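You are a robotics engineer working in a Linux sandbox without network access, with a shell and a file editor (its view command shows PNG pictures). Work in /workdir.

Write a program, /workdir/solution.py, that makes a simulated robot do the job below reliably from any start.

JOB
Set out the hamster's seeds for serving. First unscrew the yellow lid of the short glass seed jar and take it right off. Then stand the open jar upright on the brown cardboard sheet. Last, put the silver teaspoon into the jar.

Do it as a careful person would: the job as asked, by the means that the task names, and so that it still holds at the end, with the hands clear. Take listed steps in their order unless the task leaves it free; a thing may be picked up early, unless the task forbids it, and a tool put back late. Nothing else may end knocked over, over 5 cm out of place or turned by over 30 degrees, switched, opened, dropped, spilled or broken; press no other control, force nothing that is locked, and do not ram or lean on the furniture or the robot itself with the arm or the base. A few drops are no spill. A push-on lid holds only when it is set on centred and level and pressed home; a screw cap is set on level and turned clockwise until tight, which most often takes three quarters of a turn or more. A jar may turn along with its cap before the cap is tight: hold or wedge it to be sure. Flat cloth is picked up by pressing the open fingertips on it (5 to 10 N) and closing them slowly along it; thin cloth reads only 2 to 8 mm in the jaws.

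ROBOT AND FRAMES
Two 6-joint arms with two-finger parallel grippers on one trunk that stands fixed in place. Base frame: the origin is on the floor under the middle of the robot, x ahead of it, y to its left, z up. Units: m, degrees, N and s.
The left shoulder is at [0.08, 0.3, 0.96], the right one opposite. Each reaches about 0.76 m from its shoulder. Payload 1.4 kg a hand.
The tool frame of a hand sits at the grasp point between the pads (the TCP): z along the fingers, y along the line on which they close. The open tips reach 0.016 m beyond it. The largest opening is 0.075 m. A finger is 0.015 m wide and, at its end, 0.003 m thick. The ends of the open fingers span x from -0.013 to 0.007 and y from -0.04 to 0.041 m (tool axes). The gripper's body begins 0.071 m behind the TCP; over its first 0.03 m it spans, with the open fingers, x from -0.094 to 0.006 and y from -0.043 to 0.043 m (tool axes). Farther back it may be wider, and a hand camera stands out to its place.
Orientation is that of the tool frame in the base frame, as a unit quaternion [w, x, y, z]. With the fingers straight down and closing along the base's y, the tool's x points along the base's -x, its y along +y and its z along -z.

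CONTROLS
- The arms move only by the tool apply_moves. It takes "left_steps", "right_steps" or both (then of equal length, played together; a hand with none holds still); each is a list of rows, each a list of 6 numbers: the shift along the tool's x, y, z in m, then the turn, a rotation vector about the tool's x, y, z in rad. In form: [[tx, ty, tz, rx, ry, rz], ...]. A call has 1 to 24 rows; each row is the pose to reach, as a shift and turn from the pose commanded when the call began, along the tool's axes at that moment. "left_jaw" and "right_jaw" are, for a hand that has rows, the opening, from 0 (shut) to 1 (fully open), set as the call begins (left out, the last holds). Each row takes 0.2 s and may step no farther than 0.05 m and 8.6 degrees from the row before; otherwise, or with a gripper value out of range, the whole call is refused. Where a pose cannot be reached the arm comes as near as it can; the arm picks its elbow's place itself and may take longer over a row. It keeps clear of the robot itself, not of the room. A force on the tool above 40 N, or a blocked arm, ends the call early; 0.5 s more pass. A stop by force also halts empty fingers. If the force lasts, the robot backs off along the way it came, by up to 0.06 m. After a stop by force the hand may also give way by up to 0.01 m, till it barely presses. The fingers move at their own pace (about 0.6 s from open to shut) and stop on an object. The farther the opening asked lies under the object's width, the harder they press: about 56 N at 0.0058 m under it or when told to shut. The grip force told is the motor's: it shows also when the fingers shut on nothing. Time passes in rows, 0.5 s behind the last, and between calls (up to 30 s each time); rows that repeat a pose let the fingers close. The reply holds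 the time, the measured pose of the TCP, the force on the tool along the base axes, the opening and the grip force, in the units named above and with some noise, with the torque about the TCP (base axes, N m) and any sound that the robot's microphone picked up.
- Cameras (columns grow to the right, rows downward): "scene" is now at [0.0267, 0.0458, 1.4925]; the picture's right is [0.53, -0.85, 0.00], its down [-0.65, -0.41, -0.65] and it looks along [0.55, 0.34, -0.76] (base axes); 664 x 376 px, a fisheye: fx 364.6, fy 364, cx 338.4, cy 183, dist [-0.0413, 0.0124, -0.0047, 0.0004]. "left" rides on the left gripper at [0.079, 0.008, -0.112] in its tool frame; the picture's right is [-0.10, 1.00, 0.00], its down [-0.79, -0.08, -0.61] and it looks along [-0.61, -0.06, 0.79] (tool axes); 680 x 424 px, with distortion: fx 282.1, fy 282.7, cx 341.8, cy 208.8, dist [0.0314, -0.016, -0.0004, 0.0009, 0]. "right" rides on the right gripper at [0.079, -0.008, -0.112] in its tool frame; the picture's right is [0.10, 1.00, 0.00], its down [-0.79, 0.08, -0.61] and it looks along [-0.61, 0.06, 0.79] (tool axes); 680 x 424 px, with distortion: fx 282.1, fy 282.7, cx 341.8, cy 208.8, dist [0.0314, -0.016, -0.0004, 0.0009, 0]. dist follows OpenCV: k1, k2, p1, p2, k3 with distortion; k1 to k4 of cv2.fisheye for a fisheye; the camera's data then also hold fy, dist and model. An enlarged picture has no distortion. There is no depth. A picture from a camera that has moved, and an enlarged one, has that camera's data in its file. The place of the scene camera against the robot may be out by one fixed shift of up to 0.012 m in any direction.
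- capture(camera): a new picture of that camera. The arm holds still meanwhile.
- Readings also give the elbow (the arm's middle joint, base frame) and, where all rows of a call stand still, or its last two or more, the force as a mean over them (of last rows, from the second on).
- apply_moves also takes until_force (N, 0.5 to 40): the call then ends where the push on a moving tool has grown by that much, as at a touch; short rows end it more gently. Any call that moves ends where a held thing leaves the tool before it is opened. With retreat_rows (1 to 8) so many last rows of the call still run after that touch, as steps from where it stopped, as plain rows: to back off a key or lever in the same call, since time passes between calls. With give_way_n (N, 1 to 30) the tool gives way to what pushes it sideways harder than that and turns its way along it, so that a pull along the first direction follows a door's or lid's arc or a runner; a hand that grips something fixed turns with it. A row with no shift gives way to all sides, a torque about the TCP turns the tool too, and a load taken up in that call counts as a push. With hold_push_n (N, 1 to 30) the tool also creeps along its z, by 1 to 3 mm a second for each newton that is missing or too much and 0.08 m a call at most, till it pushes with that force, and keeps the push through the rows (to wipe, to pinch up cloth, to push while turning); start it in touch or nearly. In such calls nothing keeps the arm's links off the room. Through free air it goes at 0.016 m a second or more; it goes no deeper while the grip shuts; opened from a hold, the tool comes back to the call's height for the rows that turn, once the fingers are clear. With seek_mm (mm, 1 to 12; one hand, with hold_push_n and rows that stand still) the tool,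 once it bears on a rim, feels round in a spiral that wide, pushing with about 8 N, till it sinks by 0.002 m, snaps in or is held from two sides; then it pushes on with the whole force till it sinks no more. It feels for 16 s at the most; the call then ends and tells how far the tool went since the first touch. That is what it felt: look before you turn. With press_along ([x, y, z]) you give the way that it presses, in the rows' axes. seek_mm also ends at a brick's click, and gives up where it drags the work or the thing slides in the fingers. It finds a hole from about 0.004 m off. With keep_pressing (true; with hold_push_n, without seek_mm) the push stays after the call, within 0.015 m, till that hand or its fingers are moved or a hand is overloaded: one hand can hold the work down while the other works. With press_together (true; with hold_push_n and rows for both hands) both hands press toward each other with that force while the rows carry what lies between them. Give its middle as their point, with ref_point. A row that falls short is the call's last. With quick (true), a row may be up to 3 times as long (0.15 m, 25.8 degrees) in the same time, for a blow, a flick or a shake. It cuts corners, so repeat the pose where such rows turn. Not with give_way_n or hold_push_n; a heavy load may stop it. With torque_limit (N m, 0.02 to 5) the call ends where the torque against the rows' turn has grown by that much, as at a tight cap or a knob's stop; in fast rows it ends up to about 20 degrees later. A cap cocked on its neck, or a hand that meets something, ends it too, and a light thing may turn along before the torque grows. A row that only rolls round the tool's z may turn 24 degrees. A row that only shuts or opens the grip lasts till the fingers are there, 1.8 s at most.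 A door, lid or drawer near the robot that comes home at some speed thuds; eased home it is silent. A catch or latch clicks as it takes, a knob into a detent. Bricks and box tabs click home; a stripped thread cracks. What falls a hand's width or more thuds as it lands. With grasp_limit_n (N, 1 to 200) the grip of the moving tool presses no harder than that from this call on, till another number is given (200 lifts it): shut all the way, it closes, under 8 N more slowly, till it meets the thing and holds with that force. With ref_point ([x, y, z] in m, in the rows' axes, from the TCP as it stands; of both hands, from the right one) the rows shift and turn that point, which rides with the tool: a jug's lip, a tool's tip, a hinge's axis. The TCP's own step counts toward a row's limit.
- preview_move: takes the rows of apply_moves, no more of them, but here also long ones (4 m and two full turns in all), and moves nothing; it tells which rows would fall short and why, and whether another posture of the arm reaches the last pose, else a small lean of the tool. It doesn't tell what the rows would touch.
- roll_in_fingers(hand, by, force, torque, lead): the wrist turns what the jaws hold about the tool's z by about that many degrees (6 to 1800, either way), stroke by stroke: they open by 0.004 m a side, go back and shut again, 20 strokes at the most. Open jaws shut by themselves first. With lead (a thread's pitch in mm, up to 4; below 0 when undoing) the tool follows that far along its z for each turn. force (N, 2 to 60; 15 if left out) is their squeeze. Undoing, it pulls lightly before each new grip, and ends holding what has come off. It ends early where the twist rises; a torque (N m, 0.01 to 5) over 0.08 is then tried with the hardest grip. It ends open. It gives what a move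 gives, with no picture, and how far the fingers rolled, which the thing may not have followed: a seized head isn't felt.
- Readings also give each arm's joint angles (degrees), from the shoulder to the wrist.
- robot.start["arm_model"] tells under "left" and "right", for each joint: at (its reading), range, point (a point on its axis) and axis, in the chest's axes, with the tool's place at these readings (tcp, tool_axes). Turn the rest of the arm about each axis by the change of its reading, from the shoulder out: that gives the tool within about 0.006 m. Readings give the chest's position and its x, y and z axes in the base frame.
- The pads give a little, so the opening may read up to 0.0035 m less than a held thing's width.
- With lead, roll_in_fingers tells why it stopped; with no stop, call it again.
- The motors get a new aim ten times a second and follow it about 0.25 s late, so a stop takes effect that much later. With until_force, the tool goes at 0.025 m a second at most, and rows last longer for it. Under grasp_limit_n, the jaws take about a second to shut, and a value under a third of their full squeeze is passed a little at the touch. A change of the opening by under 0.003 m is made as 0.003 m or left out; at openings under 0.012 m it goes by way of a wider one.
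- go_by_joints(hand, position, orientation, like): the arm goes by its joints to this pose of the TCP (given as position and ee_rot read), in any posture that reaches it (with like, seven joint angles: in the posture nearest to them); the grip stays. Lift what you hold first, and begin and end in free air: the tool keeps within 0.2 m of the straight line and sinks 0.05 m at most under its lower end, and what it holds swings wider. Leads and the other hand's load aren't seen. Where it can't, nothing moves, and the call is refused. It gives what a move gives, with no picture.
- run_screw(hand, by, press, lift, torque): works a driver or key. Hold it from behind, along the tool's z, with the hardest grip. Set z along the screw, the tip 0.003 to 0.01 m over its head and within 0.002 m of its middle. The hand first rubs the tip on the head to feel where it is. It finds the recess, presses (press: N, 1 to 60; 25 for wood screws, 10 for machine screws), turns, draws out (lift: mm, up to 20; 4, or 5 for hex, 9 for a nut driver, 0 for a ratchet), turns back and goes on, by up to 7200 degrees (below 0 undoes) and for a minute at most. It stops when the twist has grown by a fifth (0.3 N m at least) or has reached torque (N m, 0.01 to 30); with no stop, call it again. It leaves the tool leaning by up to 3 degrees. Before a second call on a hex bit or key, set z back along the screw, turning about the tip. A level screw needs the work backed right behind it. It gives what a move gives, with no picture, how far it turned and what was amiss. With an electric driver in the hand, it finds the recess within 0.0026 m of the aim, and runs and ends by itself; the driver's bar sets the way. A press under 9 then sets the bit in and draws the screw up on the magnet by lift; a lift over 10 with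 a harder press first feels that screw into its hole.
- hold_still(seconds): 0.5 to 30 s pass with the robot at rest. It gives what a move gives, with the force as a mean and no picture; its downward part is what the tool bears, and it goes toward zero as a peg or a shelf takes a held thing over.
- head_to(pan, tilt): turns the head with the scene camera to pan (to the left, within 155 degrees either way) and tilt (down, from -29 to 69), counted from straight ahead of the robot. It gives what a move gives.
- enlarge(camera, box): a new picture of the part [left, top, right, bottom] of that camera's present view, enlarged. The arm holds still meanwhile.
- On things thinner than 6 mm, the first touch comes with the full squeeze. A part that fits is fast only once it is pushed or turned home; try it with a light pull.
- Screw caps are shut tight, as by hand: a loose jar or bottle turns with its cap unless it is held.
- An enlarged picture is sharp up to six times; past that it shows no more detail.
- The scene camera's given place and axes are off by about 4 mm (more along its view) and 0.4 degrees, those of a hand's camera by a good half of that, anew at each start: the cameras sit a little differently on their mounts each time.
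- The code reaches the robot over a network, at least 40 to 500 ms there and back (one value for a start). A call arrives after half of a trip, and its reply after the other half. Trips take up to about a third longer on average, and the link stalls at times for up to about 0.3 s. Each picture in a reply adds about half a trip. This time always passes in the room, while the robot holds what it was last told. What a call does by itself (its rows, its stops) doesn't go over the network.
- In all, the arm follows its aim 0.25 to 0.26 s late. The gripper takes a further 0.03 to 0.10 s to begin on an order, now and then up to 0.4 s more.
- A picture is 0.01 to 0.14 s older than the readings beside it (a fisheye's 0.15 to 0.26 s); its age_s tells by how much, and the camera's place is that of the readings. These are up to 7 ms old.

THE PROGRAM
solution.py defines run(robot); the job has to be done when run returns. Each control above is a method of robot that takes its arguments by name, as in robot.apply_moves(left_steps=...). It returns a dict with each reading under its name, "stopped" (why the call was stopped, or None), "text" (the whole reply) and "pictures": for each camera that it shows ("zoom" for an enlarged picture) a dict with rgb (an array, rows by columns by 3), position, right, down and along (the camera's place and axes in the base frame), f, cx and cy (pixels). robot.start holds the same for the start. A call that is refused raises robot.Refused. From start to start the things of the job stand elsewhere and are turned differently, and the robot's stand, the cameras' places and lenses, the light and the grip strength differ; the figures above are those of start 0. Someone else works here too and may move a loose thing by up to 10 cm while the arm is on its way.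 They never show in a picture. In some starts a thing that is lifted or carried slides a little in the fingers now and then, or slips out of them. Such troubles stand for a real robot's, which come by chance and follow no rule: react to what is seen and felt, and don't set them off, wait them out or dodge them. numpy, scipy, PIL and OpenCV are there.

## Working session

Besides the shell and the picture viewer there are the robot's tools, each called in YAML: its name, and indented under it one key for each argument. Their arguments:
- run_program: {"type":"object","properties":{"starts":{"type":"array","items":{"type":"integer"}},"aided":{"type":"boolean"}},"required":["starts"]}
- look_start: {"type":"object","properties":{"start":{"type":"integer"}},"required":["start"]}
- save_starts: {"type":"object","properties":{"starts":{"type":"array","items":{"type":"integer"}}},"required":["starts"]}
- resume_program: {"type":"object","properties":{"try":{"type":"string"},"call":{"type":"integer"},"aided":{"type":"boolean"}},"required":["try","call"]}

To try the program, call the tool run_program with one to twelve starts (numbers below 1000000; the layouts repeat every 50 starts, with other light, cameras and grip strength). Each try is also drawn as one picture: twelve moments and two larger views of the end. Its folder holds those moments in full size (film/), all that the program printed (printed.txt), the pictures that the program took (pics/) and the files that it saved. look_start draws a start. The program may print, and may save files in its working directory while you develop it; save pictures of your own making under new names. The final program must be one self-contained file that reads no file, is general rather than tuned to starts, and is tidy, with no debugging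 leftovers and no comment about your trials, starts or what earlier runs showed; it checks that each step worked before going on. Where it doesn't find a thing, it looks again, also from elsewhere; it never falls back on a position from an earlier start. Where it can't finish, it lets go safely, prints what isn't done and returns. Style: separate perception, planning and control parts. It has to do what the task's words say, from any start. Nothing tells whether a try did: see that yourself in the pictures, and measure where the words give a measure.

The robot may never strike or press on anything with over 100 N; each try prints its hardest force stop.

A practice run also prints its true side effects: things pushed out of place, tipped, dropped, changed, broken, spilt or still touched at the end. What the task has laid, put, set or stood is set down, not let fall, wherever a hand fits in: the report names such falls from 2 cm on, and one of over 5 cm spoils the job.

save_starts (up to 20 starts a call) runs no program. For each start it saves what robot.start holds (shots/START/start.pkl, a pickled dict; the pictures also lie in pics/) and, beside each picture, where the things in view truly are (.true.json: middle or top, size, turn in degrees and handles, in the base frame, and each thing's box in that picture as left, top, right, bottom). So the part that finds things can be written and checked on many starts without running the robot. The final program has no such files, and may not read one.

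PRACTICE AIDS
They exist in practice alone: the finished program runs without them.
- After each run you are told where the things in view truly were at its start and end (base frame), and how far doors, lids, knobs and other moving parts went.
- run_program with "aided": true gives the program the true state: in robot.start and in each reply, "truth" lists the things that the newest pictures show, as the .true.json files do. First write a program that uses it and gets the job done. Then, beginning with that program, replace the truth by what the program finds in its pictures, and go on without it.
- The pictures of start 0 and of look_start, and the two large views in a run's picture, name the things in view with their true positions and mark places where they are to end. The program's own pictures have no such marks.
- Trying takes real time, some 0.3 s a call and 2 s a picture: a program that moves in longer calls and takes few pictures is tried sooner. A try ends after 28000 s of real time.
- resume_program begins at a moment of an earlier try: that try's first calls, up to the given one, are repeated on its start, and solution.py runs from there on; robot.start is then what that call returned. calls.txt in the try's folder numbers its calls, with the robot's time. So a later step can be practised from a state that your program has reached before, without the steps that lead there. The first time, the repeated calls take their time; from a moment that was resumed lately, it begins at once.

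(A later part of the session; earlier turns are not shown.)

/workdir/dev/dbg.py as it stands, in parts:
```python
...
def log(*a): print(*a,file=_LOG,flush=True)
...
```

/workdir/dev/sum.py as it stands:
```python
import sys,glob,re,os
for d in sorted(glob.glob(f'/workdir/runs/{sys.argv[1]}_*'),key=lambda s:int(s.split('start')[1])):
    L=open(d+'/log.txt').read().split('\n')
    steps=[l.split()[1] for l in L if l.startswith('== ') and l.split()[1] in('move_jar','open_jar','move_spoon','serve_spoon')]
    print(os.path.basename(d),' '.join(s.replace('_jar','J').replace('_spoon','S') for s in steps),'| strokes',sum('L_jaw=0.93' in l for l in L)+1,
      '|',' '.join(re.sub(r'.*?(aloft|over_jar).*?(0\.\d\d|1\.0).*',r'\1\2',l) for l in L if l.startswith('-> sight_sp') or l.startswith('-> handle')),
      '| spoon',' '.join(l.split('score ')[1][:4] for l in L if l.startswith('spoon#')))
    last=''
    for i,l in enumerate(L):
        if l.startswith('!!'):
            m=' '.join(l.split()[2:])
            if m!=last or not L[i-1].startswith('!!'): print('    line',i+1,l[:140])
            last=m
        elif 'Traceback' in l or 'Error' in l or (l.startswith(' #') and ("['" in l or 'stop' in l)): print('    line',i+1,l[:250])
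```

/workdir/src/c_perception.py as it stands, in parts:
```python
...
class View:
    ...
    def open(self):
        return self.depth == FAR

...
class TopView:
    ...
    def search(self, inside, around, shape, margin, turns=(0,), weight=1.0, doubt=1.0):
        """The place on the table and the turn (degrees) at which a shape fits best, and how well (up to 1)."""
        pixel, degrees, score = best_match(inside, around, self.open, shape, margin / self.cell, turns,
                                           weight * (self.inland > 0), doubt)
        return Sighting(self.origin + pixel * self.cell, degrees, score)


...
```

run_program:
  starts: [8,9,14,0,1,15,16,17]
  aided: true

```text
start 8: the program ran to its end; ended at 361 s after 211 calls; force stops 0; side effects: none; picture: runs/015_start8/film.png
truly, at the start (base frame, m): seed jar middle [0.655, -0.148, 0.799], turned -116.0 degrees; cardboard offcut middle [0.56, 0.091, 0.752], turned -141.0 degrees; teaspoon middle [0.519, -0.08, 0.757], turned -45.0 degrees; seed jar lid middle [0.655, -0.148, 0.844], turned -116.0 degrees; direction lever middle [0.754, 0.261, 0.814], turned to -24.0 degrees (shut -24.0, open 24.0); speed dial middle [0.762, 0.313, 0.802], turned to 0.0 degrees (shut -120.0, open 120.0); belt switch middle [0.762, 0.368, 0.798], turned to -11.0 degrees (shut -11.0, open 11.0); lantern switch middle [0.762, 0.22, 0.798], turned to -11.0 degrees (shut -11.0, open 11.0); water dish middle [0.75, 0.13, 0.765], turned -90.0 degrees; lap reset button middle [0.814, 0.234, 0.814], slid to -0.0 (shut 0.0, open 0.002)
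truly, at the end (base frame, m): seed jar middle [0.563, 0.096, 0.803], turned -73.0 degrees; cardboard offcut middle [0.56, 0.091, 0.752], turned -141.0 degrees; teaspoon middle [0.553, 0.099, 0.83], turned -57.0 degrees
truly, parts that move: direction lever turns from -24 (shut) to 24 (open) degrees: -24 at the start, -24 to -24 on the way, -24 at the end; speed dial turns from -120 (shut) to 120 (open) degrees: 0 at the start, 0 to 0 on the way, 0 at the end; belt switch turns from -11 (shut) to 11 (open) degrees: -11 at the start, -11 to -11 on the way, -11 at the end; lantern switch turns from -11 (shut) to 11 (open) degrees: -11 at the start, -11 to -11 on the way, -11 at the end; lap reset button slides from 0 (shut) to 2 (open) mm: -0 at the start, -0 to -0 on the way, -0 at the end; spray bottle trigger turns from 0 (shut) to 20 (open) degrees: -0 at the start, -0 to -0 on the way, -0 at the end
Starting over, as the right arm was stopped: stopped in row 1 (right hand): the held thing left the tool; the commanded pose is now the measured one.
Done: the open jar stands on the cardboard sheet with the teaspoon in it.

start 9: the program ran to its end; ended at 240 s after 145 calls; force stops 0; side effects: none; picture: runs/015_start9/film.png
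truly, at the start (base frame, m): seed jar middle [0.524, -0.132, 0.799], turned 173.0 degrees; cardboard offcut middle [0.467, 0.171, 0.752], turned 64.0 degrees; teaspoon middle [0.483, 0.02, 0.757], turned -137.0 degrees; seed jar lid middle [0.524, -0.132, 0.844], turned 173.0 degrees; direction lever middle [0.704, 0.261, 0.814], turned to -24.0 degrees (shut -24.0, open 24.0); speed dial middle [0.712, 0.313, 0.802], turned to 0.0 degrees (shut -120.0, open 120.0); belt switch middle [0.712, 0.368, 0.798], turned to -11.0 degrees (shut -11.0, open 11.0); lantern switch middle [0.712, 0.22, 0.798], turned to -11.0 degrees (shut -11.0, open 11.0); water dish middle [0.7, 0.13, 0.765], turned -90.0 degrees; lap reset button middle [0.764, 0.234, 0.814], slid to -0.0 (shut 0.0, open 0.002); sponge middle [0.7, 0.02, 0.766]
truly, at the end (base frame, m): seed jar middle [0.469, 0.17, 0.803], turned -160.0 degrees; cardboard offcut middle [0.467, 0.171, 0.752], turned 64.0 degrees; teaspoon middle [0.468, 0.162, 0.827], turned 91.0 degrees
truly, parts that move: direction lever turns from -24 (shut) to 24 (open) degrees: -24 at the start, -24 to -24 on the way, -24 at the end; speed dial turns from -120 (shut) to 120 (open) degrees: 0 at the start, 0 to 0 on the way, 0 at the end; belt switch turns from -11 (shut) to 11 (open) degrees: -11 at the start, -11 to -11 on the way, -11 at the end; lantern switch turns from -11 (shut) to 11 (open) degrees: -11 at the start, -11 to -11 on the way, -11 at the end; lap reset button slides from 0 (shut) to 2 (open) mm: -0 at the start, -0 to -0 on the way, -0 at the end; spray bottle trigger turns from 0 (shut) to 20 (open) degrees: -0 at the start, -0 to -0 on the way, -0 at the end
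Done: the open jar stands on the cardboard sheet with the teaspoon in it.

start 14: the program ran to its end; ended at 363 s after 196 calls; force stops 0; side effects: none; picture: runs/015_start14/film.png
truly, at the start (base frame, m): seed jar middle [0.537, -0.095, 0.799], turned -6.0 degrees; cardboard offcut middle [0.459, 0.119, 0.752], turned -30.0 degrees; teaspoon middle [0.431, -0.132, 0.757], turned 63.0 degrees; seed jar lid middle [0.537, -0.095, 0.844], turned -6.0 degrees; direction lever middle [0.654, 0.261, 0.814], turned to -24.0 degrees (shut -24.0, open 24.0); speed dial middle [0.662, 0.313, 0.802], turned to 0.0 degrees (shut -120.0, open 120.0); belt switch middle [0.662, 0.368, 0.798], turned to -11.0 degrees (shut -11.0, open 11.0); lantern switch middle [0.662, 0.22, 0.798], turned to -11.0 degrees (shut -11.0, open 11.0); water dish middle [0.65, 0.13, 0.765], turned -90.0 degrees; sponge middle [0.65, 0.02, 0.766]; dusting brush middle [0.83, 0.302, 0.831], turned -91.0 degrees; brush pot middle [0.83, 0.32, 0.793], turned -90.0 degrees
truly, at the end (base frame, m): seed jar middle [0.459, 0.119, 0.803], turned 18.0 degrees; cardboard offcut middle [0.459, 0.119, 0.752], turned -30.0 degrees; teaspoon middle [0.456, 0.13, 0.825], turned -72.0 degrees; belt switch middle [0.662, 0.368, 0.798], turned to -11.0 degrees (shut -11.0, open 11.0); speed dial middle [0.662, 0.313, 0.802], turned to 0.0 degrees (shut -120.0, open 120.0); direction lever middle [0.654, 0.261, 0.814], turned to -24.0 degrees (shut -24.0, open 24.0); seed jar lid middle [0.387, -0.013, 0.757], turned -73.0 degrees
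truly, parts that move: direction lever turns from -24 (shut) to 24 (open) degrees: -24 at the start, -24 to -24 on the way, -24 at the end; speed dial turns from -120 (shut) to 120 (open) degrees: 0 at the start, 0 to 0 on the way, 0 at the end; belt switch turns from -11 (shut) to 11 (open) degrees: -11 at the start, -11 to -11 on the way, -11 at the end; lantern switch turns from -11 (shut) to 11 (open) degrees: -11 at the start, -11 to -11 on the way, -11 at the end; spray bottle trigger turns from 0 (shut) to 20 (open) degrees: -0 at the start, -0 to -0 on the way, -0 at the end; lap reset button slides from 0 (shut) to 2 (open) mm: -0 at the start, -0 to -0 on the way, -0 at the end
Done: the open jar stands on the cardboard sheet with the teaspoon in it.

start 0: the program ran to its end; ended at 143 s after 84 calls; force stops 0; side effects: seed jar is still touched; seed jar/cap is still touched; picture: runs/015_start0/film.png
truly, at the start (base frame, m): seed jar middle [0.601, -0.068, 0.799], turned -46.0 degrees; cardboard offcut middle [0.539, 0.235, 0.752], turned 58.0 degrees; teaspoon middle [0.49, 0.062, 0.757], turned 117.0 degrees; seed jar lid middle [0.601, -0.068, 0.844], turned -46.0 degrees; lantern switch middle [0.712, 0.27, 0.798], turned to -11.0 degrees (shut -11.0, open 11.0); speed dial middle [0.712, 0.363, 0.802], turned to 0.0 degrees (shut -120.0, open 120.0); water dish middle [0.7, 0.18, 0.765], turned -90.0 degrees; lap reset button middle [0.764, 0.284, 0.814], slid to -0.0 (shut 0.0, open 0.002); sponge middle [0.7, 0.07, 0.766]
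truly, at the end (base frame, m): seed jar middle [0.563, -0.114, 0.804], turned -73.0 degrees; cardboard offcut middle [0.539, 0.235, 0.752], turned 58.0 degrees; teaspoon middle [0.49, 0.062, 0.757], turned 117.0 degrees; seed jar lid middle [0.563, -0.102, 0.848], turned 3.0 degrees; sponge middle [0.7, 0.07, 0.766]; water bottle middle [0.83, 0.04, 0.856], turned -90.0 degrees; lid middle [0.83, 0.04, 0.96], turned -90.0 degrees; spray bottle middle [0.91, -0.08, 0.885], turned -90.0 degrees; spray bottle trigger middle [0.91, -0.043, 0.975], turned to -0.0 degrees (shut 0.0, open 20.0); belt switch box cord middle [0.87, 0.208, 0.76]; belt switch box plug middle [0.947, 0.145, 0.835], turned -90.0 degrees
truly, parts that move: lantern switch turns from -11 (shut) to 11 (open) degrees: -11 at the start, -11 to -11 on the way, -11 at the end; speed dial turns from -120 (shut) to 120 (open) degrees: 0 at the start, 0 to 0 on the way, 0 at the end; lap reset button slides from 0 (shut) to 2 (open) mm: -0 at the start, -0 to -0 on the way, -0 at the end; spray bottle trigger turns from 0 (shut) to 20 (open) degrees: -0 at the start, -0 to -0 on the way, -0 at the end; direction lever turns from -24 (shut) to 24 (open) degrees: -24 at the start, -24 to -24 on the way, -24 at the end
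Starting over, as the left arm was stopped: stopped in row 4 (left hand): the arm was blocked; the commanded pose is now the measured one.
Starting over, as the left arm was stopped: stopped in row 16 (left hand): the arm was blocked; the commanded pose is now the measured one.
Starting over, as the left arm was stopped: stopped in row 17 (left hand): the arm was blocked; the commanded pose is now the measured one.
Starting over, as the left arm was stopped: stopped in row 16 (left hand): the arm was blocked; the commanded pose is now the measured one.
Starting over, as the left arm was stopped: stopped in row 15 (left hand): the arm was blocked; the commanded pose is now the measured one.
Starting over, as the left arm was stopped: stopped in row 15 (left hand): the arm was blocked; the commanded pose is now the measured one.
The hands could not be withdrawn, as the left arm was stopped: stopped in row 14 (left hand): the arm was blocked; the commanded pose is now the measured one.
Not finished: the jar is not open, not on the sheet, and the spoon is not in it.

start 1: the program ran to its end; ended at 319 s after 171 calls; force stops 0; side effects: none; picture: runs/015_start1/film.png
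truly, at the start (base frame, m): seed jar middle [0.437, -0.096, 0.799], turned 16.0 degrees; cardboard offcut middle [0.481, 0.274, 0.752], turned -9.0 degrees; teaspoon middle [0.538, -0.015, 0.757], turned -172.0 degrees; seed jar lid middle [0.437, -0.096, 0.844], turned 16.0 degrees; lantern switch middle [0.712, 0.27, 0.798], turned to -11.0 degrees (shut -11.0, open 11.0); speed dial middle [0.712, 0.363, 0.802], turned to 0.0 degrees (shut -120.0, open 120.0); belt switch middle [0.712, 0.418, 0.798], turned to -11.0 degrees (shut -11.0, open 11.0); water dish middle [0.7, 0.18, 0.765], turned -90.0 degrees; lap reset button middle [0.764, 0.284, 0.814], slid to -0.0 (shut 0.0, open 0.002); sponge middle [0.7, 0.07, 0.766]
truly, at the end (base frame, m): seed jar middle [0.486, 0.271, 0.803], turned 60.0 degrees; cardboard offcut middle [0.481, 0.274, 0.752], turned -9.0 degrees; teaspoon middle [0.488, 0.261, 0.825], turned 125.0 degrees
truly, parts that move: lantern switch turns from -11 (shut) to 11 (open) degrees: -11 at the start, -11 to -11 on the way, -11 at the end; speed dial turns from -120 (shut) to 120 (open) degrees: 0 at the start, 0 to 0 on the way, 0 at the end; belt switch turns from -11 (shut) to 11 (open) degrees: -11 at the start, -11 to -11 on the way, -11 at the end; lap reset button slides from 0 (shut) to 2 (open) mm: -0 at the start, -0 to -0 on the way, -0 at the end; direction lever turns from -24 (shut) to 24 (open) degrees: -24 at the start, -24 to -24 on the way, -24 at the end
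Done: the open jar stands on the cardboard sheet with the teaspoon in it.

start 15: the program ran to its end; ended at 382 s after 230 calls; force stops 0; side effects: none; picture: runs/015_start15/film.png
truly, at the start (base frame, m): seed jar middle [0.599, -0.177, 0.799], turned 97.0 degrees; cardboard offcut middle [0.434, 0.099, 0.752], turned 146.0 degrees; teaspoon middle [0.474, -0.098, 0.757], turned -154.0 degrees; seed jar lid middle [0.599, -0.177, 0.844], turned 97.0 degrees; belt switch middle [0.712, 0.318, 0.798], turned to -11.0 degrees (shut -11.0, open 11.0); speed dial middle [0.712, 0.263, 0.802], turned to 0.0 degrees (shut -120.0, open 120.0); direction lever middle [0.704, 0.211, 0.814], turned to -24.0 degrees (shut -24.0, open 24.0); lantern switch middle [0.712, 0.17, 0.798], turned to -11.0 degrees (shut -11.0, open 11.0); lap reset button middle [0.764, 0.184, 0.814], slid to -0.0 (shut 0.0, open 0.002); water dish middle [0.7, 0.08, 0.765], turned -90.0 degrees; sponge middle [0.7, -0.03, 0.766]
truly, at the end (base frame, m): seed jar middle [0.438, 0.102, 0.803], turned 128.0 degrees; cardboard offcut middle [0.434, 0.099, 0.752], turned 146.0 degrees; teaspoon middle [0.438, 0.111, 0.825], turned -63.0 degrees
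truly, parts that move: belt switch turns from -11 (shut) to 11 (open) degrees: -11 at the start, -11 to -11 on the way, -11 at the end; speed dial turns from -120 (shut) to 120 (open) degrees: 0 at the start, 0 to 0 on the way, 0 at the end; direction lever turns from -24 (shut) to 24 (open) degrees: -24 at the start, -24 to -24 on the way, -24 at the end; lantern switch turns from -11 (shut) to 11 (open) degrees: -11 at the start, -11 to -11 on the way, -11 at the end; lap reset button slides from 0 (shut) to 2 (open) mm: -0 at the start, -0 to -0 on the way, -0 at the end; spray bottle trigger turns from 0 (shut) to 20 (open) degrees: -0 at the start, -0 to -0 on the way, -0 at the end
Starting over, as the spoon is not where it was.
Done: the open jar stands on the cardboard sheet with the teaspoon in it.

start 16: the program ran to its end; ended at 303 s after 153 calls; force stops 0; side effects: none; picture: runs/015_start16/film.png
truly, at the start (base frame, m): seed jar middle [0.551, -0.1, 0.799], turned -124.0 degrees; cardboard offcut middle [0.491, 0.156, 0.752], turned -7.0 degrees; teaspoon middle [0.471, -0.012, 0.757], turned -6.0 degrees; seed jar lid middle [0.551, -0.1, 0.844], turned -124.0 degrees; lantern switch middle [0.662, 0.27, 0.798], turned to -11.0 degrees (shut -11.0, open 11.0); speed dial middle [0.662, 0.363, 0.802], turned to 0.0 degrees (shut -120.0, open 120.0); water dish middle [0.65, 0.18, 0.765], turned -90.0 degrees; sponge middle [0.65, 0.07, 0.766]; dusting brush middle [0.83, 0.352, 0.831], turned -91.0 degrees
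truly, at the end (base frame, m): seed jar middle [0.499, 0.16, 0.803], turned -115.0 degrees; cardboard offcut middle [0.491, 0.156, 0.752], turned -7.0 degrees; teaspoon middle [0.498, 0.156, 0.827], turned 66.0 degrees; seed jar lid middle [0.44, -0.101, 0.757], turned 161.0 degrees; direction lever middle [0.654, 0.311, 0.814], turned to -24.0 degrees (shut -24.0, open 24.0); speed dial middle [0.662, 0.363, 0.802], turned to 0.0 degrees (shut -120.0, open 120.0); lantern switch middle [0.662, 0.27, 0.798], turned to -11.0 degrees (shut -11.0, open 11.0)
truly, parts that move: lantern switch turns from -11 (shut) to 11 (open) degrees: -11 at the start, -11 to -11 on the way, -11 at the end; speed dial turns from -120 (shut) to 120 (open) degrees: 0 at the start, 0 to 0 on the way, 0 at the end; belt switch turns from -11 (shut) to 11 (open) degrees: -11 at the start, -11 to -11 on the way, -11 at the end; direction lever turns from -24 (shut) to 24 (open) degrees: -24 at the start, -24 to -24 on the way, -24 at the end; spray bottle trigger turns from 0 (shut) to 20 (open) degrees: -0 at the start, -0 to -0 on the way, -0 at the end; lap reset button slides from 0 (shut) to 2 (open) mm: -0 at the start, -0 to -0 on the way, -0 at the end
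Done: the open jar stands on the cardboard sheet with the teaspoon in it.

start 17: the program ran to its end; ended at 498 s after 249 calls; force stops 0; side effects: none; picture: runs/015_start17/film.png
truly, at the start (base frame, m): seed jar middle [0.521, -0.203, 0.799], turned -161.0 degrees; cardboard offcut middle [0.498, 0.196, 0.752], turned -39.0 degrees; teaspoon middle [0.377, 0.02, 0.757], turned 104.0 degrees; seed jar lid middle [0.521, -0.203, 0.844], turned -161.0 degrees; speed dial middle [0.662, 0.263, 0.802], turned to 0.0 degrees (shut -120.0, open 120.0); direction lever middle [0.654, 0.211, 0.814], turned to -24.0 degrees (shut -24.0, open 24.0); lantern switch middle [0.662, 0.17, 0.798], turned to -11.0 degrees (shut -11.0, open 11.0); lap reset button middle [0.714, 0.184, 0.814], slid to -0.0 (shut 0.0, open 0.002); water dish middle [0.65, 0.08, 0.765], turned -90.0 degrees; sponge middle [0.65, -0.03, 0.766]; cardboard mini crate middle [0.704, 0.58, 0.763], turned -54.0 degrees; dusting brush middle [0.83, 0.252, 0.831], turned -91.0 degrees
truly, at the end (base frame, m): seed jar middle [0.5, 0.198, 0.803], turned -118.0 degrees; cardboard offcut middle [0.498, 0.196, 0.752], turned -39.0 degrees; teaspoon middle [0.507, 0.209, 0.838], turned -117.0 degrees; seed jar lid middle [0.355, 0.285, 0.757], turned -145.0 degrees; belt switch middle [0.662, 0.318, 0.798], turned to -11.0 degrees (shut -11.0, open 11.0)
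truly, parts that move: speed dial turns from -120 (shut) to 120 (open) degrees: 0 at the start, 0 to 0 on the way, 0 at the end; direction lever turns from -24 (shut) to 24 (open) degrees: -24 at the start, -24 to -24 on the way, -24 at the end; lantern switch turns from -11 (shut) to 11 (open) degrees: -11 at the start, -11 to -11 on the way, -11 at the end; lap reset button slides from 0 (shut) to 2 (open) mm: -0 at the start, -0 to -0 on the way, -0 at the end; belt switch turns from -11 (shut) to 11 (open) degrees: -11 at the start, -11 to -11 on the way, -11 at the end; spray bottle trigger turns from 0 (shut) to 20 (open) degrees: -0 at the start, -0 to -0 on the way, -0 at the end
Starting over, as the spoon is not where it was.
Starting over, as the spoon slipped out of the right hand.
Starting over, as the spoon is not to be seen.
Not finished: the spoon is not in the jar.
```

```bash
cd /workdir && python3 dev/sum.py 015 | cut -c1-220; sed -n 52,100p runs/015_start0/log.txt | cut -c1-210
```

```text
015_start0 openJ moveJ openJ | strokes 1 |  | spoon 0.97 0.96
    line 90  #71 102s L=4 p[471 -75 868] d[4 18 -18] h-41 F[0 0 -2] T0.02 w54.7 jar[473 -84 814]y-40t2 lid[472 -85 860]y21t2 stopped in row 4 (left hand): the arm was blocked; the commanded pose is now the measured one [
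    line 91 !! unscrew the left arm was stopped: stopped in row 4 (left hand): the arm was blocked; the commanded pose is now the measured one
    line 95  #72 105s L=14 p[529 -84 845] d[3 18 -20] h-61 F[-16 5 17] T0.0 w54.7 jar[516 -108 803]y-57t12 lid[522 -100 847]y0t13  ['stops so far: 1']
    line 96  #73 110s L=20 p[541 -82 845] d[3 18 -21] h-61 F[-18 0 18] T-0.31 w54.7 jar[525 -112 803]y-59t14 lid[531 -103 848]y1t13  ['stops so far: 1']
    line 97  #74 113s L=17 p[543 -85 850] d[3 17 -21] h-62 F[-11 6 2] T-0.05 w54.7 jar[535 -111 804]y-63t16 lid[540 -100 848]y0t16 stopped in row 16 (left hand): the arm was blocked; the commanded pose is now the measure
    line 98 !! lower the left arm was stopped: stopped in row 16 (left hand): the arm was blocked; the commanded pose is now the measured one
    line 103  #75 115s L=5 p[549 -87 845] d[3 18 -21] h-61 F[-13 4 15] T-0.43 w54.7 jar[540 -116 803]y-64t14 lid[543 -106 848]y1t14  ['stops so far: 2']
    line 104  #76 120s L=17 p[549 -91 851] d[3 18 -22] h-60 F[-5 2 2] T-0.02 w54.7 jar[544 -116 803]y-66t13 lid[547 -106 848]y2t13 stopped in row 17 (left hand): the arm was blocked; the commanded pose is now the measure
    line 105 !! lower the left arm was stopped: stopped in row 17 (left hand): the arm was blocked; the commanded pose is now the measured one
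    line 110  #77 121s L=5 p[555 -90 845] d[3 18 -22] h-60 F[-13 3 12] T-0.24 w54.7 jar[548 -118 803]y-67t14 lid[550 -108 848]y2t13  ['stops so far: 3']
    line 111  #78 126s L=16 p[555 -91 851] d[3 18 -22] h-60 F[-4 0 2] T-0.07 w54.7 jar[551 -116 803]y-68t14 lid[553 -105 848]y2t13 stopped in row 16 (left hand): the arm was blocked; the commanded pose is now the measure
    line 112 !! lower the left arm was stopped: stopped in row 16 (left hand): the arm was blocked; the commanded pose is now the measured one
    line 117  #79 127s L=6 p[561 -90 846] d[3 18 -22] h-60 F[-1 -5 14] T-0.28 w54.7 jar[555 -118 803]y-70t13 lid[556 -108 848]y2t13  ['stops so far: 4']
    line 118  #80 131s L=15 p[559 -90 851] d[3 18 -22] h-60 F[-7 4 2] T-0.05 w54.7 jar[556 -116 803]y-70t14 lid[557 -105 848]y2t14 stopped in row 15 (left hand): the arm was blocked; the commanded pose is now the measure
    line 119 !! lower the left arm was stopped: stopped in row 15 (left hand): the arm was blocked; the commanded pose is now the measured one
    line 124  #81 133s L=6 p[563 -88 846] d[3 18 -22] h-59 F[-3 -4 14] T-0.2 w54.7 jar[559 -117 803]y-72t14 lid[559 -106 848]y3t14  ['stops so far: 5']
    line 125  #82 137s L=15 p[561 -88 851] d[3 18 -22] h-60 F[-3 0 0] T-0.06 w54.7 jar[559 -115 803]y-72t15 lid[560 -103 848]y3t15 stopped in row 15 (left hand): the arm was blocked; the commanded pose is now the measure
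    line 126 !! lower the left arm was stopped: stopped in row 15 (left hand): the arm was blocked; the commanded pose is now the measured one
    line 131  #83 139s L=6 p[566 -86 845] d[3 18 -22] h-59 F[-8 0 13] T-0.18 w54.7 jar[563 -116 803]y-73t15 lid[562 -104 848]y3t15  ['stops so far: 6']
    line 132  #84 143s L=14 p[564 -87 851] d[3 18 -22] h-60 F[-3 1 0] T-0.06 w54.7 jar[563 -114 804]y-73t15 lid[563 -102 848]y3t15 stopped in row 14 (left hand): the arm was blocked; the commanded pose is now the measure
    line 133 !! lower the left arm was stopped: stopped in row 14 (left hand): the arm was blocked; the commanded pose is now the measured one
015_start1 openJ moveJ serveS moveS serveS | strokes 4 | aloft0.67 over_jar1.0 | spoon 0.97 0.98 0.98 0.86 0.83 0.97 0.98 0.78
015_start8 openJ moveJ openJ moveJ openJ moveJ serveS | strokes 5 | aloft0.61 aloft0.70 over_jar0.93 | spoon 0.97 0.97 0.95 0.96 0.99 0.94 0.67
    line 28  #21 31s R=3 p[640 -143 845] d[-13 -5 -22] h15 F[2 1 0] T-0.07 w54.6 jar[657 -145 799]y-120t0 stopped in row 1 (right hand): the held thing left the tool; the commanded pose is now the measured one ['stopped 
    line 29 !! move_jar the right arm was stopped: stopped in row 1 (right hand): the held thing left the tool; the commanded pose is now the measured o
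015_start9 openJ moveJ serveS | strokes 5 | aloft0.69 over_jar1.0 | spoon 0.98 0.98 0.98 0.89 0.72
015_start14 openJ moveJ openJ moveJ serveS | strokes 6 | aloft0.71 aloft0.63 aloft0.66 over_jar1.0 | spoon 0.90 0.92 0.93 0.93 0.98 0.57 0.62
015_start15 openJ moveJ openJ moveJ openJ moveJ serveS serveS | strokes 6 | aloft0.51 over_jar1.0 | spoon 0.96 0.96 0.96 0.97 0.97 0.87 0.11 0.92 0.90 0.77
    line 245 !! take_spoon the spoon is not where it was
015_start16 openJ moveJ serveS | strokes 5 | aloft0.57 aloft0.52 over_jar1.0 | spoon 0.94 0.97 0.97 0.95 0.53
015_start17 openJ moveJ openJ moveJ openJ moveJ serveS serveS | strokes 7 |  | spoon 0.97 0.98 0.97 0.97 0.97 0.87 0.16 0.98 0.93 0.73 0.40 0.38
    line 257 !! take_spoon the spoon is not where it was
    line 292 !! aim_spoon the spoon slipped out of the right hand
look#38 scene s1.5 jar0.90 table1.00 table1.00 jar[484 -86] err[5 6] 
note spoon [492 68] y115 score 0.96 err[2 6] y117
spoon#39 scene score 0.96 spoon[492 67] err[2 5] y115 moved[-0 -1] 
== open_jar
== approach ('right', 80, 6, np.float64(0.026))
 #40 60s R=24 p[467 -168 890] d[3 9 -6] h80 F[2 -2 1] T-0.05 w75.0 jar[479 -92 799]y-44t0 lid[479 -92 844]y-44t0  
 #41 61s R=1 p[467 -168 890] d[3 9 -6] h80 F[1 -2 2] T-0.02 w75.0 jar[479 -92 799]y-44t0 lid[479 -92 844]y-44t0  
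look#42 right s0.8 jar0.93 jar[484 -86] err[5 6] 
 #43 63s R=7 p[473 -167 786] d[4 8 -4] h80 F[-3 -1 2] T0.0 w75.0 jar[479 -92 799]y-44t0 lid[479 -92 844]y-44t0  
look#44 right s0.9 jar0.71 jar[483 -86] err[4 6] 
 #45 65s R=3 p[473 -138 778] d[3 8 -1] h80 F[-1 -1 2] T0.01 w75.0 jar[479 -92 799]y-44t0 lid[479 -92 844]y-44t0  
look#46 right s0.9 jar0.66 jar[484 -86] err[5 6] 
 #47 66s R=2 p[472 -138 774] d[4 7 -2] h80 F[0 1 -3] T0.03 w75.0 jar[479 -92 799]y-44t0 lid[479 -92 844]y-44t0  
 #48 67s R=2 p[477 -139 783] d[4 8 -2] h80 F[1 0 -2] T0.03 w75.0 jar[479 -92 799]y-44t0 lid[479 -92 844]y-44t0  
 #49 68s R=2 p[478 -138 787] d[4 8 -1] h80 F[-1 -2 2] T0.0 w75.0 jar[479 -92 799]y-44t0 lid[479 -92 844]y-44t0  
 #50 69s R=2 p[475 -138 781] d[4 8 -2] h80 F[0 0 2] T0.02 w75.0 jar[479 -92 799]y-44t0 lid[479 -92 844]y-44t0  
 #51 71s R=7 p[485 -88 776] d[2 9 0] h80 F[-1 -1 2] T0.02 w75.0 jar[479 -92 799]y-44t0 lid[479 -92 844]y-44t0  
 #52 72s R=2 p[483 -90 774] d[3 8 0] h80 F[0 0 -1] T-0.03 w75.0 jar[479 -92 799]y-44t0 lid[479 -92 844]y-44t0  
 #53 73s R=2 R_jaw=0.0 gl=200.0 p[482 -90 774] d[3 8 0] h80 F[-1 1 0] T-0.02 w65.1 jar[479 -92 799]y-44t0 lid[479 -92 844]y-44t0  
look#54 scene s0.4 jar0.72 table1.00 table0.89 jar[484 -86] err[5 6] 
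== approach ('left', np.float64(-72.5), 30, np.float64(0.099))
 #55 79s L=22 p[448 23 928] d[-4 2 -10] h-72 F[2 0 1] T0.01 w75.0 jar[479 -92 799]y-44t0 lid[479 -92 844]y-44t0  
look#56 left s2.0 jar0.72 table0.83 jar[483 -86] err[4 6] 
 #57 81s L=4 p[459 -15 891] d[4 13 -18] h-73 F[-4 3 1] T0.03 w75.0 jar[479 -92 799]y-44t0 lid[479 -92 844]y-44t0  
look#58 left s1.7 jar0.52 table0.79 jar[482 -84] err[3 8] 
 #59 82s L=3 p[466 -43 874] d[6 15 -18] h-73 F[-4 3 1] T-0.05 w75.0 jar[479 -92 799]y-44t0 lid[479 -92 844]y-44t0  
look#60 left s1.4 jar0.43 table0.78 jar[482 -84] err[3 8] {'jar': False, 'table': True}
look#61 scene s0.3 jar0.64 table0.67 table0.89 jar[482 -84] err[3 8] 
 #62 85s L=2 p[467 -41 873] d[5 15 -18] h-73 F[-3 2 1] T-0.03 w75.0 jar[479 -92 799]y-44t0 lid[479 -92 844]y-44t0  
 #63 86s L=6 p[480 -83 848] d[6 15 -20] h-73 F[-3 4 1] T-0.04 w75.0 jar[479 -92 799]y-44t0 lid[479 -92 844]y-44t0  
== unscrew
 #64 89s L=8 p[482 -86 850] d[4 15 -20] h-105 F[-8 3 0] T0.03 w75.0 jar[479 -92 799]y-44t0 lid[479 -92 844]y-44t0  
 #65 90s L=2 p[482 -81 847] d[4 15 -19] h-105 F[-2 0 1] T0.05 w75.0 jar[479 -92 799]y-44t0 lid[479 -92 844]y-44t0  
 #66 91s L=2 L_jaw=0.0 gl=200.0 p[482 -81 847] d[4 15 -19] h-105 F[0 -1 1] T0.15 w54.7 jar[479 -92 799]y-44t0 lid[479 -92 844]y-44t0  
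 #67 95s L=15 p[476 -83 853] d[5 18 -19] h-40 F[3 -2 -2] T-0.14 w54.7 jar[478 -93 799]y-44t1 lid[479 -93 845]y21t1  
 #68 96s L=5 p[473 -80 856] d[5 18 -19] h-40 F[1 -1 -7] T-0.04 w54.7 jar[474 -89 800]y-42t1 lid[475 -90 846]y22t1  
 #69 98s L=6 p[471 -75 863] d[4 18 -18] h-40 F[4 -4 -10] T0.02 w54.7 jar[471 -85 806]y-41t1 lid[471 -86 852]y21t1  
 #70 100s L=5 p[472 -75 870] d[4 18 -18] h-40 F[3 -3 -12] T0.0 w54.7 jar[472 -84 812]y-40t2 lid[471 -86 857]y21t2  
 #71 102s L=4 p[471 -75 868] d[4 18 -18] h-41 F[0 0 -2] T0.02 w54.7 jar[473 -84 814]y-40t2 lid[472 -85 860]y21t2 stopped in row 4 (left hand): the arm was blocked; the commanded pose is now the measured one ['s
!! unscrew the left arm was stopped: stopped in row 4 (left hand): the arm was blocked; the commanded pose is now the measured one
!! open_jar the left arm was stopped: stopped in row 4 (left hand): the arm was blocked; the commanded pose is now the measured one
== withdraw
== lay_down
 #72 105s L=14 p[529 -84 845] d[3 18 -20] h-61 F[-16 5 17] T0.0 w54.7 jar[516 -108 803]y-57t12 lid[522 -100 847]y0t13  ['stops so far: 1']
 #73 110s L=20 p[541 -82 845] d[3 18 -21] h-61 F[-18 0 18] T-0.31 w54.7 jar[525 -112 803]y-59t14 lid[531 -103 848]y1t13  ['stops so far: 1']
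 #74 113s L=17 p[543 -85 850] d[3 17 -21] h-62 F[-11 6 2] T-0.05 w54.7 jar[535 -111 804]y-63t16 lid[540 -100 848]y0t16 stopped in row 16 (left hand): the arm was blocked; the commanded pose is now the measured 
!! lower the left arm was stopped: stopped in row 16 (left hand): the arm was blocked; the commanded pose is now the measured one
!! lay_down the left arm was stopped: stopped in row 16 (left hand): the arm was blocked; the commanded pose is now the measured one
!! withdraw the left arm was stopped: stopped in row 16 (left hand): the arm was blocked; the commanded pose is now the measured one
```

View /workdir/runs/015_start0/film.png

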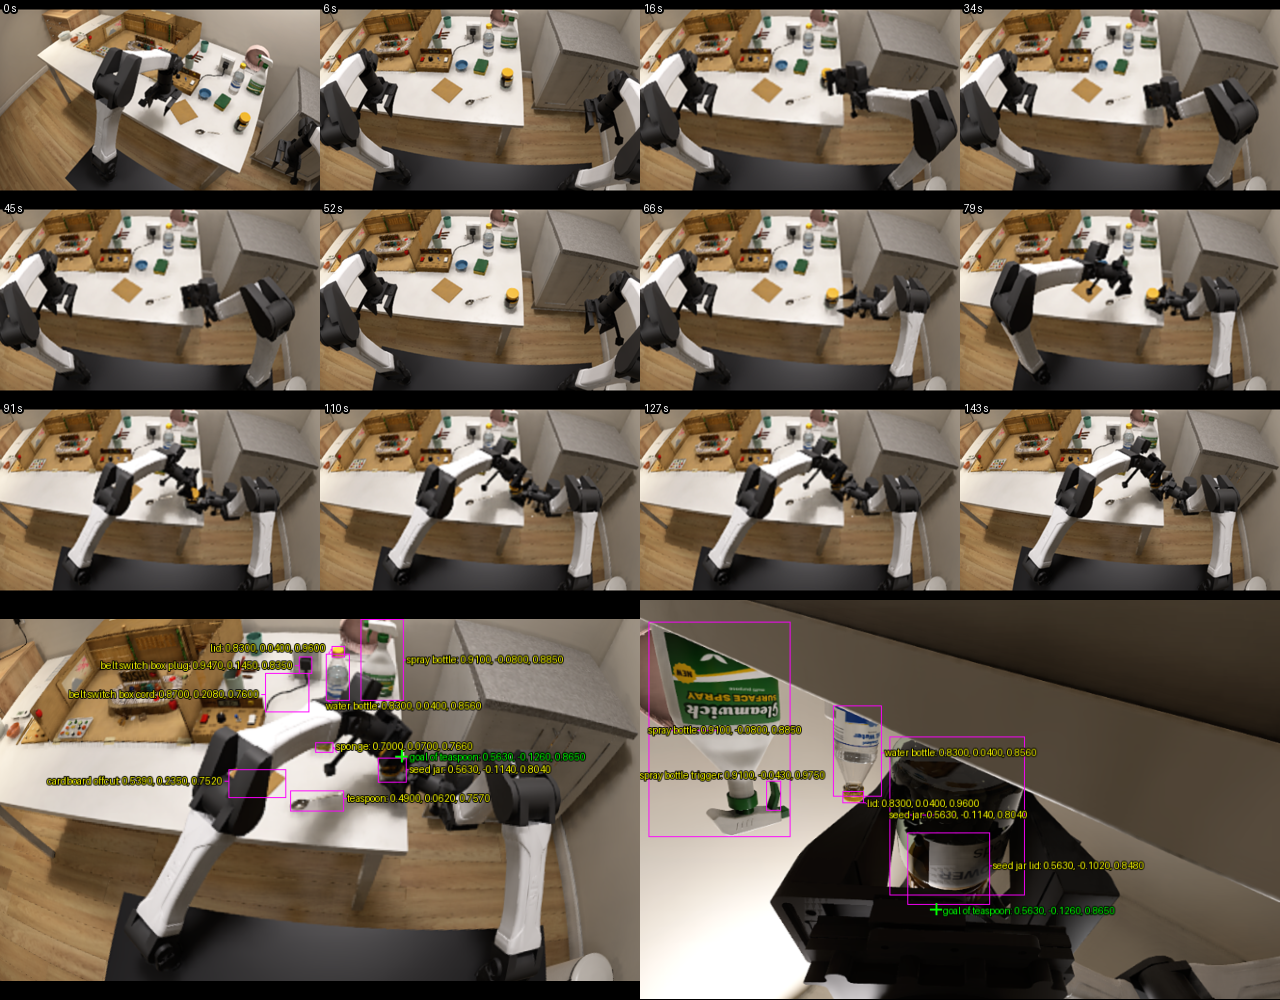

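```bash
cd /workdir && sed -n 268,330p runs/015_start17/log.txt | cut -c1-170; cat > /tmp/p.py <<'E'
import glob,re
for d in sorted(glob.glob('runs/01[345]*')):
    L=open(d+'/log.txt').read().split('\n'); out=[]; on=False
    for i,l in enumerate(L):
        if l.startswith('== unscrew'): on=True
        elif l.startswith('== '): on=False
        if on and 'L_jaw=0.0' in l:
            g=[re.search(r'p\[\S+ \S+ (\d+)\].*F\[\S+ \S+ (\S+)\].*jar\[\S+ \S+ (\d+)\]',x) for x in L[i:i+3]]
            if all(g): out.append(f"{int(g[2][1])-int(g[0][1])}-{int(g[2][3])-int(g[0][3])}F{g[2][2]}")
    print(d[5:],*out)
E
python3 /tmp/p.py
```

```text
note spoon [372 -50] y105 score 0.98 err[-2 -5] y106
spoon#207 scene score 0.98 spoon[371 -51] err[-3 -6] y105 moved[-1 -1] 
== serve_spoon
== take_spoon ('right', np.float64(-0.045), 0, 90, True)
 #209 401s R=2 R_jaw=1.0 gl=200.0 p[270 -404 953] d[-2 -4 -1] h-0 F[1 0 0] T0.04 w74.9 spoon[374 -45 757]y106t13  
 #210 407s R=24 p[365 -29 866] d[3 -5 -4] h-75 F[-3 -2 0] T0.05 w74.9 spoon[374 -45 757]y106t13  
spoon#211 right score 0.93 spoon[371 -50] err[-3 -5] y105 moved[0 1] hand[-1 -1 0]
 #212 409s R=2 R_jaw=0.53 gl=200.0 p[364 -30 867] d[2 -6 -3] h-75 F[-4 -3 0] T0.07 w39.9 spoon[374 -45 757]y106t13  
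 #213 411s R=6 p[381 -93 789] d[1 -6 -3] h-75 F[0 0 2] T-0.05 w39.9 spoon[374 -45 757]y106t13  
 #214 412s R=2 p[381 -92 789] d[1 -6 -3] h-75 F[0 0 -1] T-0.06 w39.9 spoon[374 -45 757]y106t13  
spoon#215 right score 0.73 spoon[371 -51] err[-3 -6] y106 moved[0 -1] hand[-1 1 1]
 #216 415s R=2 R_jaw=0.53 gl=200.0 p[381 -91 790] d[0 -6 -2] h-75 F[1 0 -2] T-0.05 w39.9 spoon[374 -45 757]y106t13  
 #217 416s R=2 p[384 -90 793] d[0 -6 -2] h-74 F[1 1 2] T-0.02 w39.9 spoon[374 -45 757]y106t13  
 #218 418s R=5 p[383 -92 781] d[0 -6 -2] h-74 F[-1 0 3] T-0.04 w39.9 spoon[374 -45 757]y106t13  
 #219 420s R=4 p[382 -92 769] d[1 -6 -2] h-74 F[-1 0 1] T-0.01 w39.9 spoon[374 -45 757]y106t13  
 #220 421s R=3 p[384 -92 765] d[1 -6 -2] h-74 F[-4 -2 4] T0.07 w39.9 spoon[374 -45 757]y106t13  
 #221 422s R=3 p[384 -91 765] d[1 -6 -2] h-74 F[2 -1 5] T0.04 w39.9 spoon[374 -45 757]y106t13  
 #222 424s R=3 p[384 -92 764] d[0 -6 -2] h-74 F[0 0 8] T0.03 w39.9 spoon[374 -45 757]y106t13  
-> lower True
 #223 426s R=2 R_jaw=0.0 gl=200.0 p[384 -92 764] d[1 -6 -2] h-74 F[-1 0 7] T0.01 w7.7 spoon[373 -45 757]y104t11  
 #224 428s R=6 p[382 -93 791] d[1 -6 -2] h-74 F[0 0 -2] T0.02 w7.7 spoon[371 -47 782]y104t10  
== aim_spoon
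 #225 434s R=24 p[495 106 923] d[2 -4 -7] h30 F[-5 -3 1] T-0.08 w7.7 jar[500 198 803]y-118t0 spoon[458 120 902]y176t71  
 #226 439s R=19 p[501 182 988] d[4 -1 -6] h96 F[0 0 2] T-0.08 w1.4 jar[500 198 803]y-118t0 spoon[498 197 945]y-139t98  
!! aim_spoon the spoon slipped out of the right hand
!! serve_spoon the spoon slipped out of the right hand
== withdraw
== release
 #227 440s R=2 R_jaw=1.0 gl=200.0 p[501 183 989] d[4 -1 -6] h96 F[0 1 2] T-0.04 w74.9 jar[500 198 803]y-118t0 spoon[507 209 839]y-116t99  
 #228 443s R=8 p[510 108 981] d[4 -1 -5] h96 F[5 4 -2] T-0.05 w74.9 jar[500 198 803]y-118t0 spoon[507 209 838]y-117t99  
 #229 449s R=24 p[371 -368 935] d[-4 -4 -2] h6 F[3 -1 0] T-0.04 w74.9 jar[500 198 803]y-118t0 spoon[507 209 838]y-117t99  
 #230 450s R=5 p[271 -403 950] d[-3 -4 -0] h0 F[3 -1 1] T-0.03 w74.9 jar[500 198 803]y-118t0 spoon[507 209 838]y-117t99  
== survey
note jar [502 192] y0 score 0.75 err[2 -6] y-118
note sheet [498 192] y144 score 0.56 err[0 -4] y-39
look#232 scene s0.9 sheet0.91 jar0.72 table1.00 table1.00 jar[500 192] err[-0 -6] 
look#233 scene s1.3 sheet0.92 jar0.57 jar[499 192] err[-1 -6] 
note lid [360 282] y0 score 0.86 err[5 -3] y-145
note spoon [846 76] y120 score 0.50 err[339 -133] y-117
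note spoon [846 76] y120 score 0.50 err[339 -133] y-117
note spoon [844 -214] y100 score 0.56 err[337 -423] y-117
spoon#235 scene score 0.40 spoon[844 -214] err[337 -423] y100 moved[0 0] 
note spoon [600 488] y90 score 0.43 err[93 279] y-117
 #237 463s L=14 p[398 138 981] d[6 -7 1] h-0 F[-5 2 -2] T-0.02 w39.9 jar[500 198 803]y-118t0 spoon[507 209 838]y-117t99  
look#238 left s2.6 sheet0.93 jar0.91 table1.00 jar[502 191] err[2 -7] 
 #239 468s L=14 p[270 418 952] d[9 4 1] h0 F[3 0 0] T0.09 w39.9 jar[500 198 803]y-118t0 spoon[507 209 838]y-117t99  
note spoon [816 -208] y310 score 0.56 err[309 -417] y-117
spoon#240 scene score 0.38 spoon[816 -208] err[309 -417] y310 moved[0 0] 
 #241 473s L=15 p[398 138 983] d[4 -7 8] h-0 F[-3 3 -1] T-0.07 w39.9 jar[500 198 803]y-118t0 spoon[507 209 838]y-117t99  
look#242 left s1.8 sheet0.80 jar0.72 table1.00 jar[503 191] err[3 -7] 
 #243 478s L=15 p[270 415 947] d[9 4 2] h0 F[4 0 1] T0.02 w39.9 jar[500 198 803]y-118t0 spoon[507 209 838]y-117t99  
note spoon [606 488] y90 score 0.47 err[99 279] y-117
 #244 483s R=14 p[401 -132 979] d[2 -6 -0] h0 F[-2 -1 -2] T0.02 w74.9 jar[500 198 803]y-118t0 spoon[507 209 838]y-117t99  
look#245 right s1.3 sheet0.86 jar0.87 table1.00 jar[503 191] err[3 -7] 
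 #246 488s R=14 p[269 -399 948] d[-4 -4 1] h-0 F[4 -1 2] T-0.06 w74.9 jar[500 198 803]y-118t0 spoon[507 209 838]y-117t99  
note spoon [664 490] y65 score 0.44 err[157 281] y-117
 #247 492s R=15 p[398 -132 980] d[-0 -7 -0] h0 F[-2 -3 -2] T0.05 w74.9 jar[500 198 803]y-118t0 spoon[507 209 838]y-117t99  
look#248 right s0.7 sheet0.80 jar0.80 table1.00 jar[503 191] err[3 -7] 
 #249 497s R=15 p[268 -396 950] d[-3 -5 1] h-0 F[3 -1 1] T-0.04 w74.9 jar[500 198 803]y-118t0 spoon[507 209 838]y-117t99  
note spoon [456 148] y140 score 0.35 err[-51 -61] y-117
== withdraw
013_start0 7-1F-7 7-1F-7 7-1F-7 7-1F-7 20-0F-3
013_start1 2-2F-7 1-1F-6 2-2F-7 22-0F-2
013_start2 2-1F-5 3-1F-6 3-2F-6 3-2F-7 3-2F-7 24-0F-4
013_start3 0-2F-10 -2-1F-8 -3-0F-8 17-1F-2
013_start4 0-1F-8 1-2F-6 1-1F-7 24-0F-2
013_start6 4-1F-6 3-1F-7 4-2F-7 4-2F-7 20-0F-2
014_start10 4-1F-6 4-1F-7 5-1F-8 4-1F-6 15-0F-2
014_start11 2-1F-7 2-0F-4 2-1F-5 20-0F-2
014_start12 3-2F-6 3-2F-5 3-2F-6 17-0F-1
014_start13 4-2F-6 3-2F-8 3-2F-8 4-2F-6 21-0F-3
014_start14 0-0F-2 2-2F-7 2-3F-6 3-2F-7 3-3F-8 18-0F-2
014_start7 6-1F-7 7-1F-6 7-1F-8 26-0F-2
014_start8 0-2F-8 0-2F-8 2-3F-7 0-3F-7 21--1F-2
014_start9 3-0F-6 5-2F-6 5-2F-6 5-2F-7 20-0F-4
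015_start0 9-1F-7
015_start1 1-1F-7 0-1F-8 1-1F-7 19-0F-2
015_start14 2-1F-6 2-3F-7 2-3F-7 4-3F-6 3-4F-8 20-0F-2
015_start15 5-1F-6 3-2F-4 4-1F-6 4-2F-5 4-1F-7 23-0F-3
015_start16 3-2F-7 4-2F-8 3-1F-7 3-1F-7 18-0F-3
015_start17 -1-1F-6 -1-2F-5 -1-2F-8 0-2F-8 0-2F-7 0-2F-7 20-0F-2
015_start8 2-6F-8 1-4F-8 1-5F-9 3-3F-6 18-0F-2
015_start9 6-2F-6 6-2F-6 7-3F-6 6-2F-6 20-0F-3
```

```bash
cd /workdir && for d in 014_start7 015_start15 015_start17; do echo $d; grep -n "^== approach\|^note jar\|^-> glance True" runs/$d/log.txt | head -9 | sed 's/np.float64//g' | cut -c1-120; done; sed -n 20,44p runs/015_start8/log.txt | cut -c1-150
```

```text
014_start7
6:note jar [394 -68] y0 score 0.85 err[-4 -5] y118
14:== approach ('right', (34.971), 35, (0.055))
42:note jar [533 -147] y0 score 1.00 err[-5 5] y101
46:note jar [532 -148] y0 score 0.91 err[-6 4] y101
54:== approach ('right', (17.769), 35, (0.055))
83:note jar [386 -138] y0 score 1.00 err[-2 3] y120
87:note jar [386 -138] y0 score 0.95 err[-2 3] y120
94:== approach ('right', 76, 6, (0.026))
106:== approach ('left', (-82.5), 30, (0.099))
015_start15
6:note jar [602 -162] y0 score 0.97 err[3 15] y97
14:== approach ('right', (14.191), 35, (0.055))
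42:note jar [445 -181] y0 score 1.00 err[3 6] y100
46:note jar [442 -180] y0 score 0.96 err[0 7] y100
54:== approach ('right', (17.3), 35, (0.055))
83:note jar [462 -190] y0 score 1.00 err[-0 4] y97
87:note jar [460 -188] y0 score 0.92 err[-2 6] y97
94:== approach ('right', 64, 6, (0.026))
107:== approach ('left', (-80.0), 22, (0.099))
015_start17
6:note jar [510 -208] y0 score 0.91 err[-11 -5] y-161
14:== approach ('right', (11.507), 35, (0.055))
44:note jar [455 -199] y0 score 1.00 err[-6 -4] y-153
48:note jar [454 -200] y0 score 0.86 err[-7 -5] y-153
56:== approach ('right', (14.525), 35, (0.055))
82:note jar [478 -200] y0 score 1.00 err[-8 -3] y-154
86:note jar [480 -202] y0 score 0.87 err[-6 -5] y-154
93:== approach ('right', 64, 6, (0.026))
107:== approach ('left', (-77.5), 22, (0.099))
look#14 right s1.7 sheet1.00 jar0.66 table1.00 jar[637 -145] err[-18 3] 
 #15 22s R=7 p[633 -145 805] d[-14 -6 -21] h15 F[-5 -2 1] T-0.01 w75.0 jar[655 -148 799]y-116t0  
 #16 23s R=2 R_jaw=0.0 gl=40.0 p[634 -145 805] d[-14 -6 -21] h15 F[-3 -1 1] T-0.08 w64.1 jar[655 -148 799]y-116t0  
look#17 scene s0.3 sheet1.00 table0.98 table0.20 jar[637 -145] err[-18 3] 
-> glance False
 #18 27s R=6 p[623 -150 814] d[-15 -6 -20] h15 F[1 0 -4] T0.0 w64.1 jar[642 -151 805]y-116t4  
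 #19 29s R=5 p[629 -147 833] d[-14 -6 -21] h15 F[0 0 -4] T0.01 w64.1 jar[649 -149 824]y-116t1  
 #20 30s R=2 p[639 -143 844] d[-13 -5 -22] h15 F[-3 -1 -2] T0.0 w65.0 jar[656 -146 800]y-120t2  
 #21 31s R=3 p[640 -143 845] d[-13 -5 -22] h15 F[2 1 0] T-0.07 w54.6 jar[657 -145 799]y-120t0 stopped in row 1 (right hand): the held thing left the t
!! move_jar the right arm was stopped: stopped in row 1 (right hand): the held thing left the tool; the commanded pose is now the measured one
!! open_jar the right arm was stopped: stopped in row 1 (right hand): the held thing left the tool; the commanded pose is now the measured one
== withdraw
 #22 33s R=5 p[640 -142 842] d[-13 -5 -22] h15 F[-7 -2 4] T0.01 w54.6 jar[658 -145 799]y-120t0  
 #23 34s R=5 p[644 -142 841] d[-13 -5 -22] h15 F[-6 -2 6] T0.03 w54.6 jar[662 -144 799]y-120t0  
 #24 36s R=5 p[647 -140 841] d[-13 -5 -22] h15 F[-8 -3 6] T0.07 w54.6 jar[666 -143 799]y-120t0  
-> lower True
== release
 #25 38s R=2 R_jaw=1.0 gl=200.0 p[648 -140 843] d[-13 -5 -22] h15 F[0 -1 1] T0.02 w74.5 jar[666 -143 799]y-120t0  ["right hand out of reach, approache
 #26 40s R=8 p[573 -159 846] d[-13 -5 -20] h15 F[4 1 -1] T0.01 w74.5 jar[666 -143 799]y-120t0  
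 #27 44s R=18 p[269 -398 949] d[-13 8 -2] h-0 F[2 0 0] T0.02 w74.5 jar[666 -143 799]y-120t0  
== survey
note jar [648 -140] y0 score 0.91 err[-18 3] y-120
note sheet [543 93] y42 score 0.94 err[-17 2] y-141
look#29 scene s0.9 sheet1.00 jar0.97 table1.00 table1.00 jar[649 -140] err[-17 3] 
look#30 scene s1.9 jar0.87 table1.00 jar[648 -140] err[-18 3] 
```

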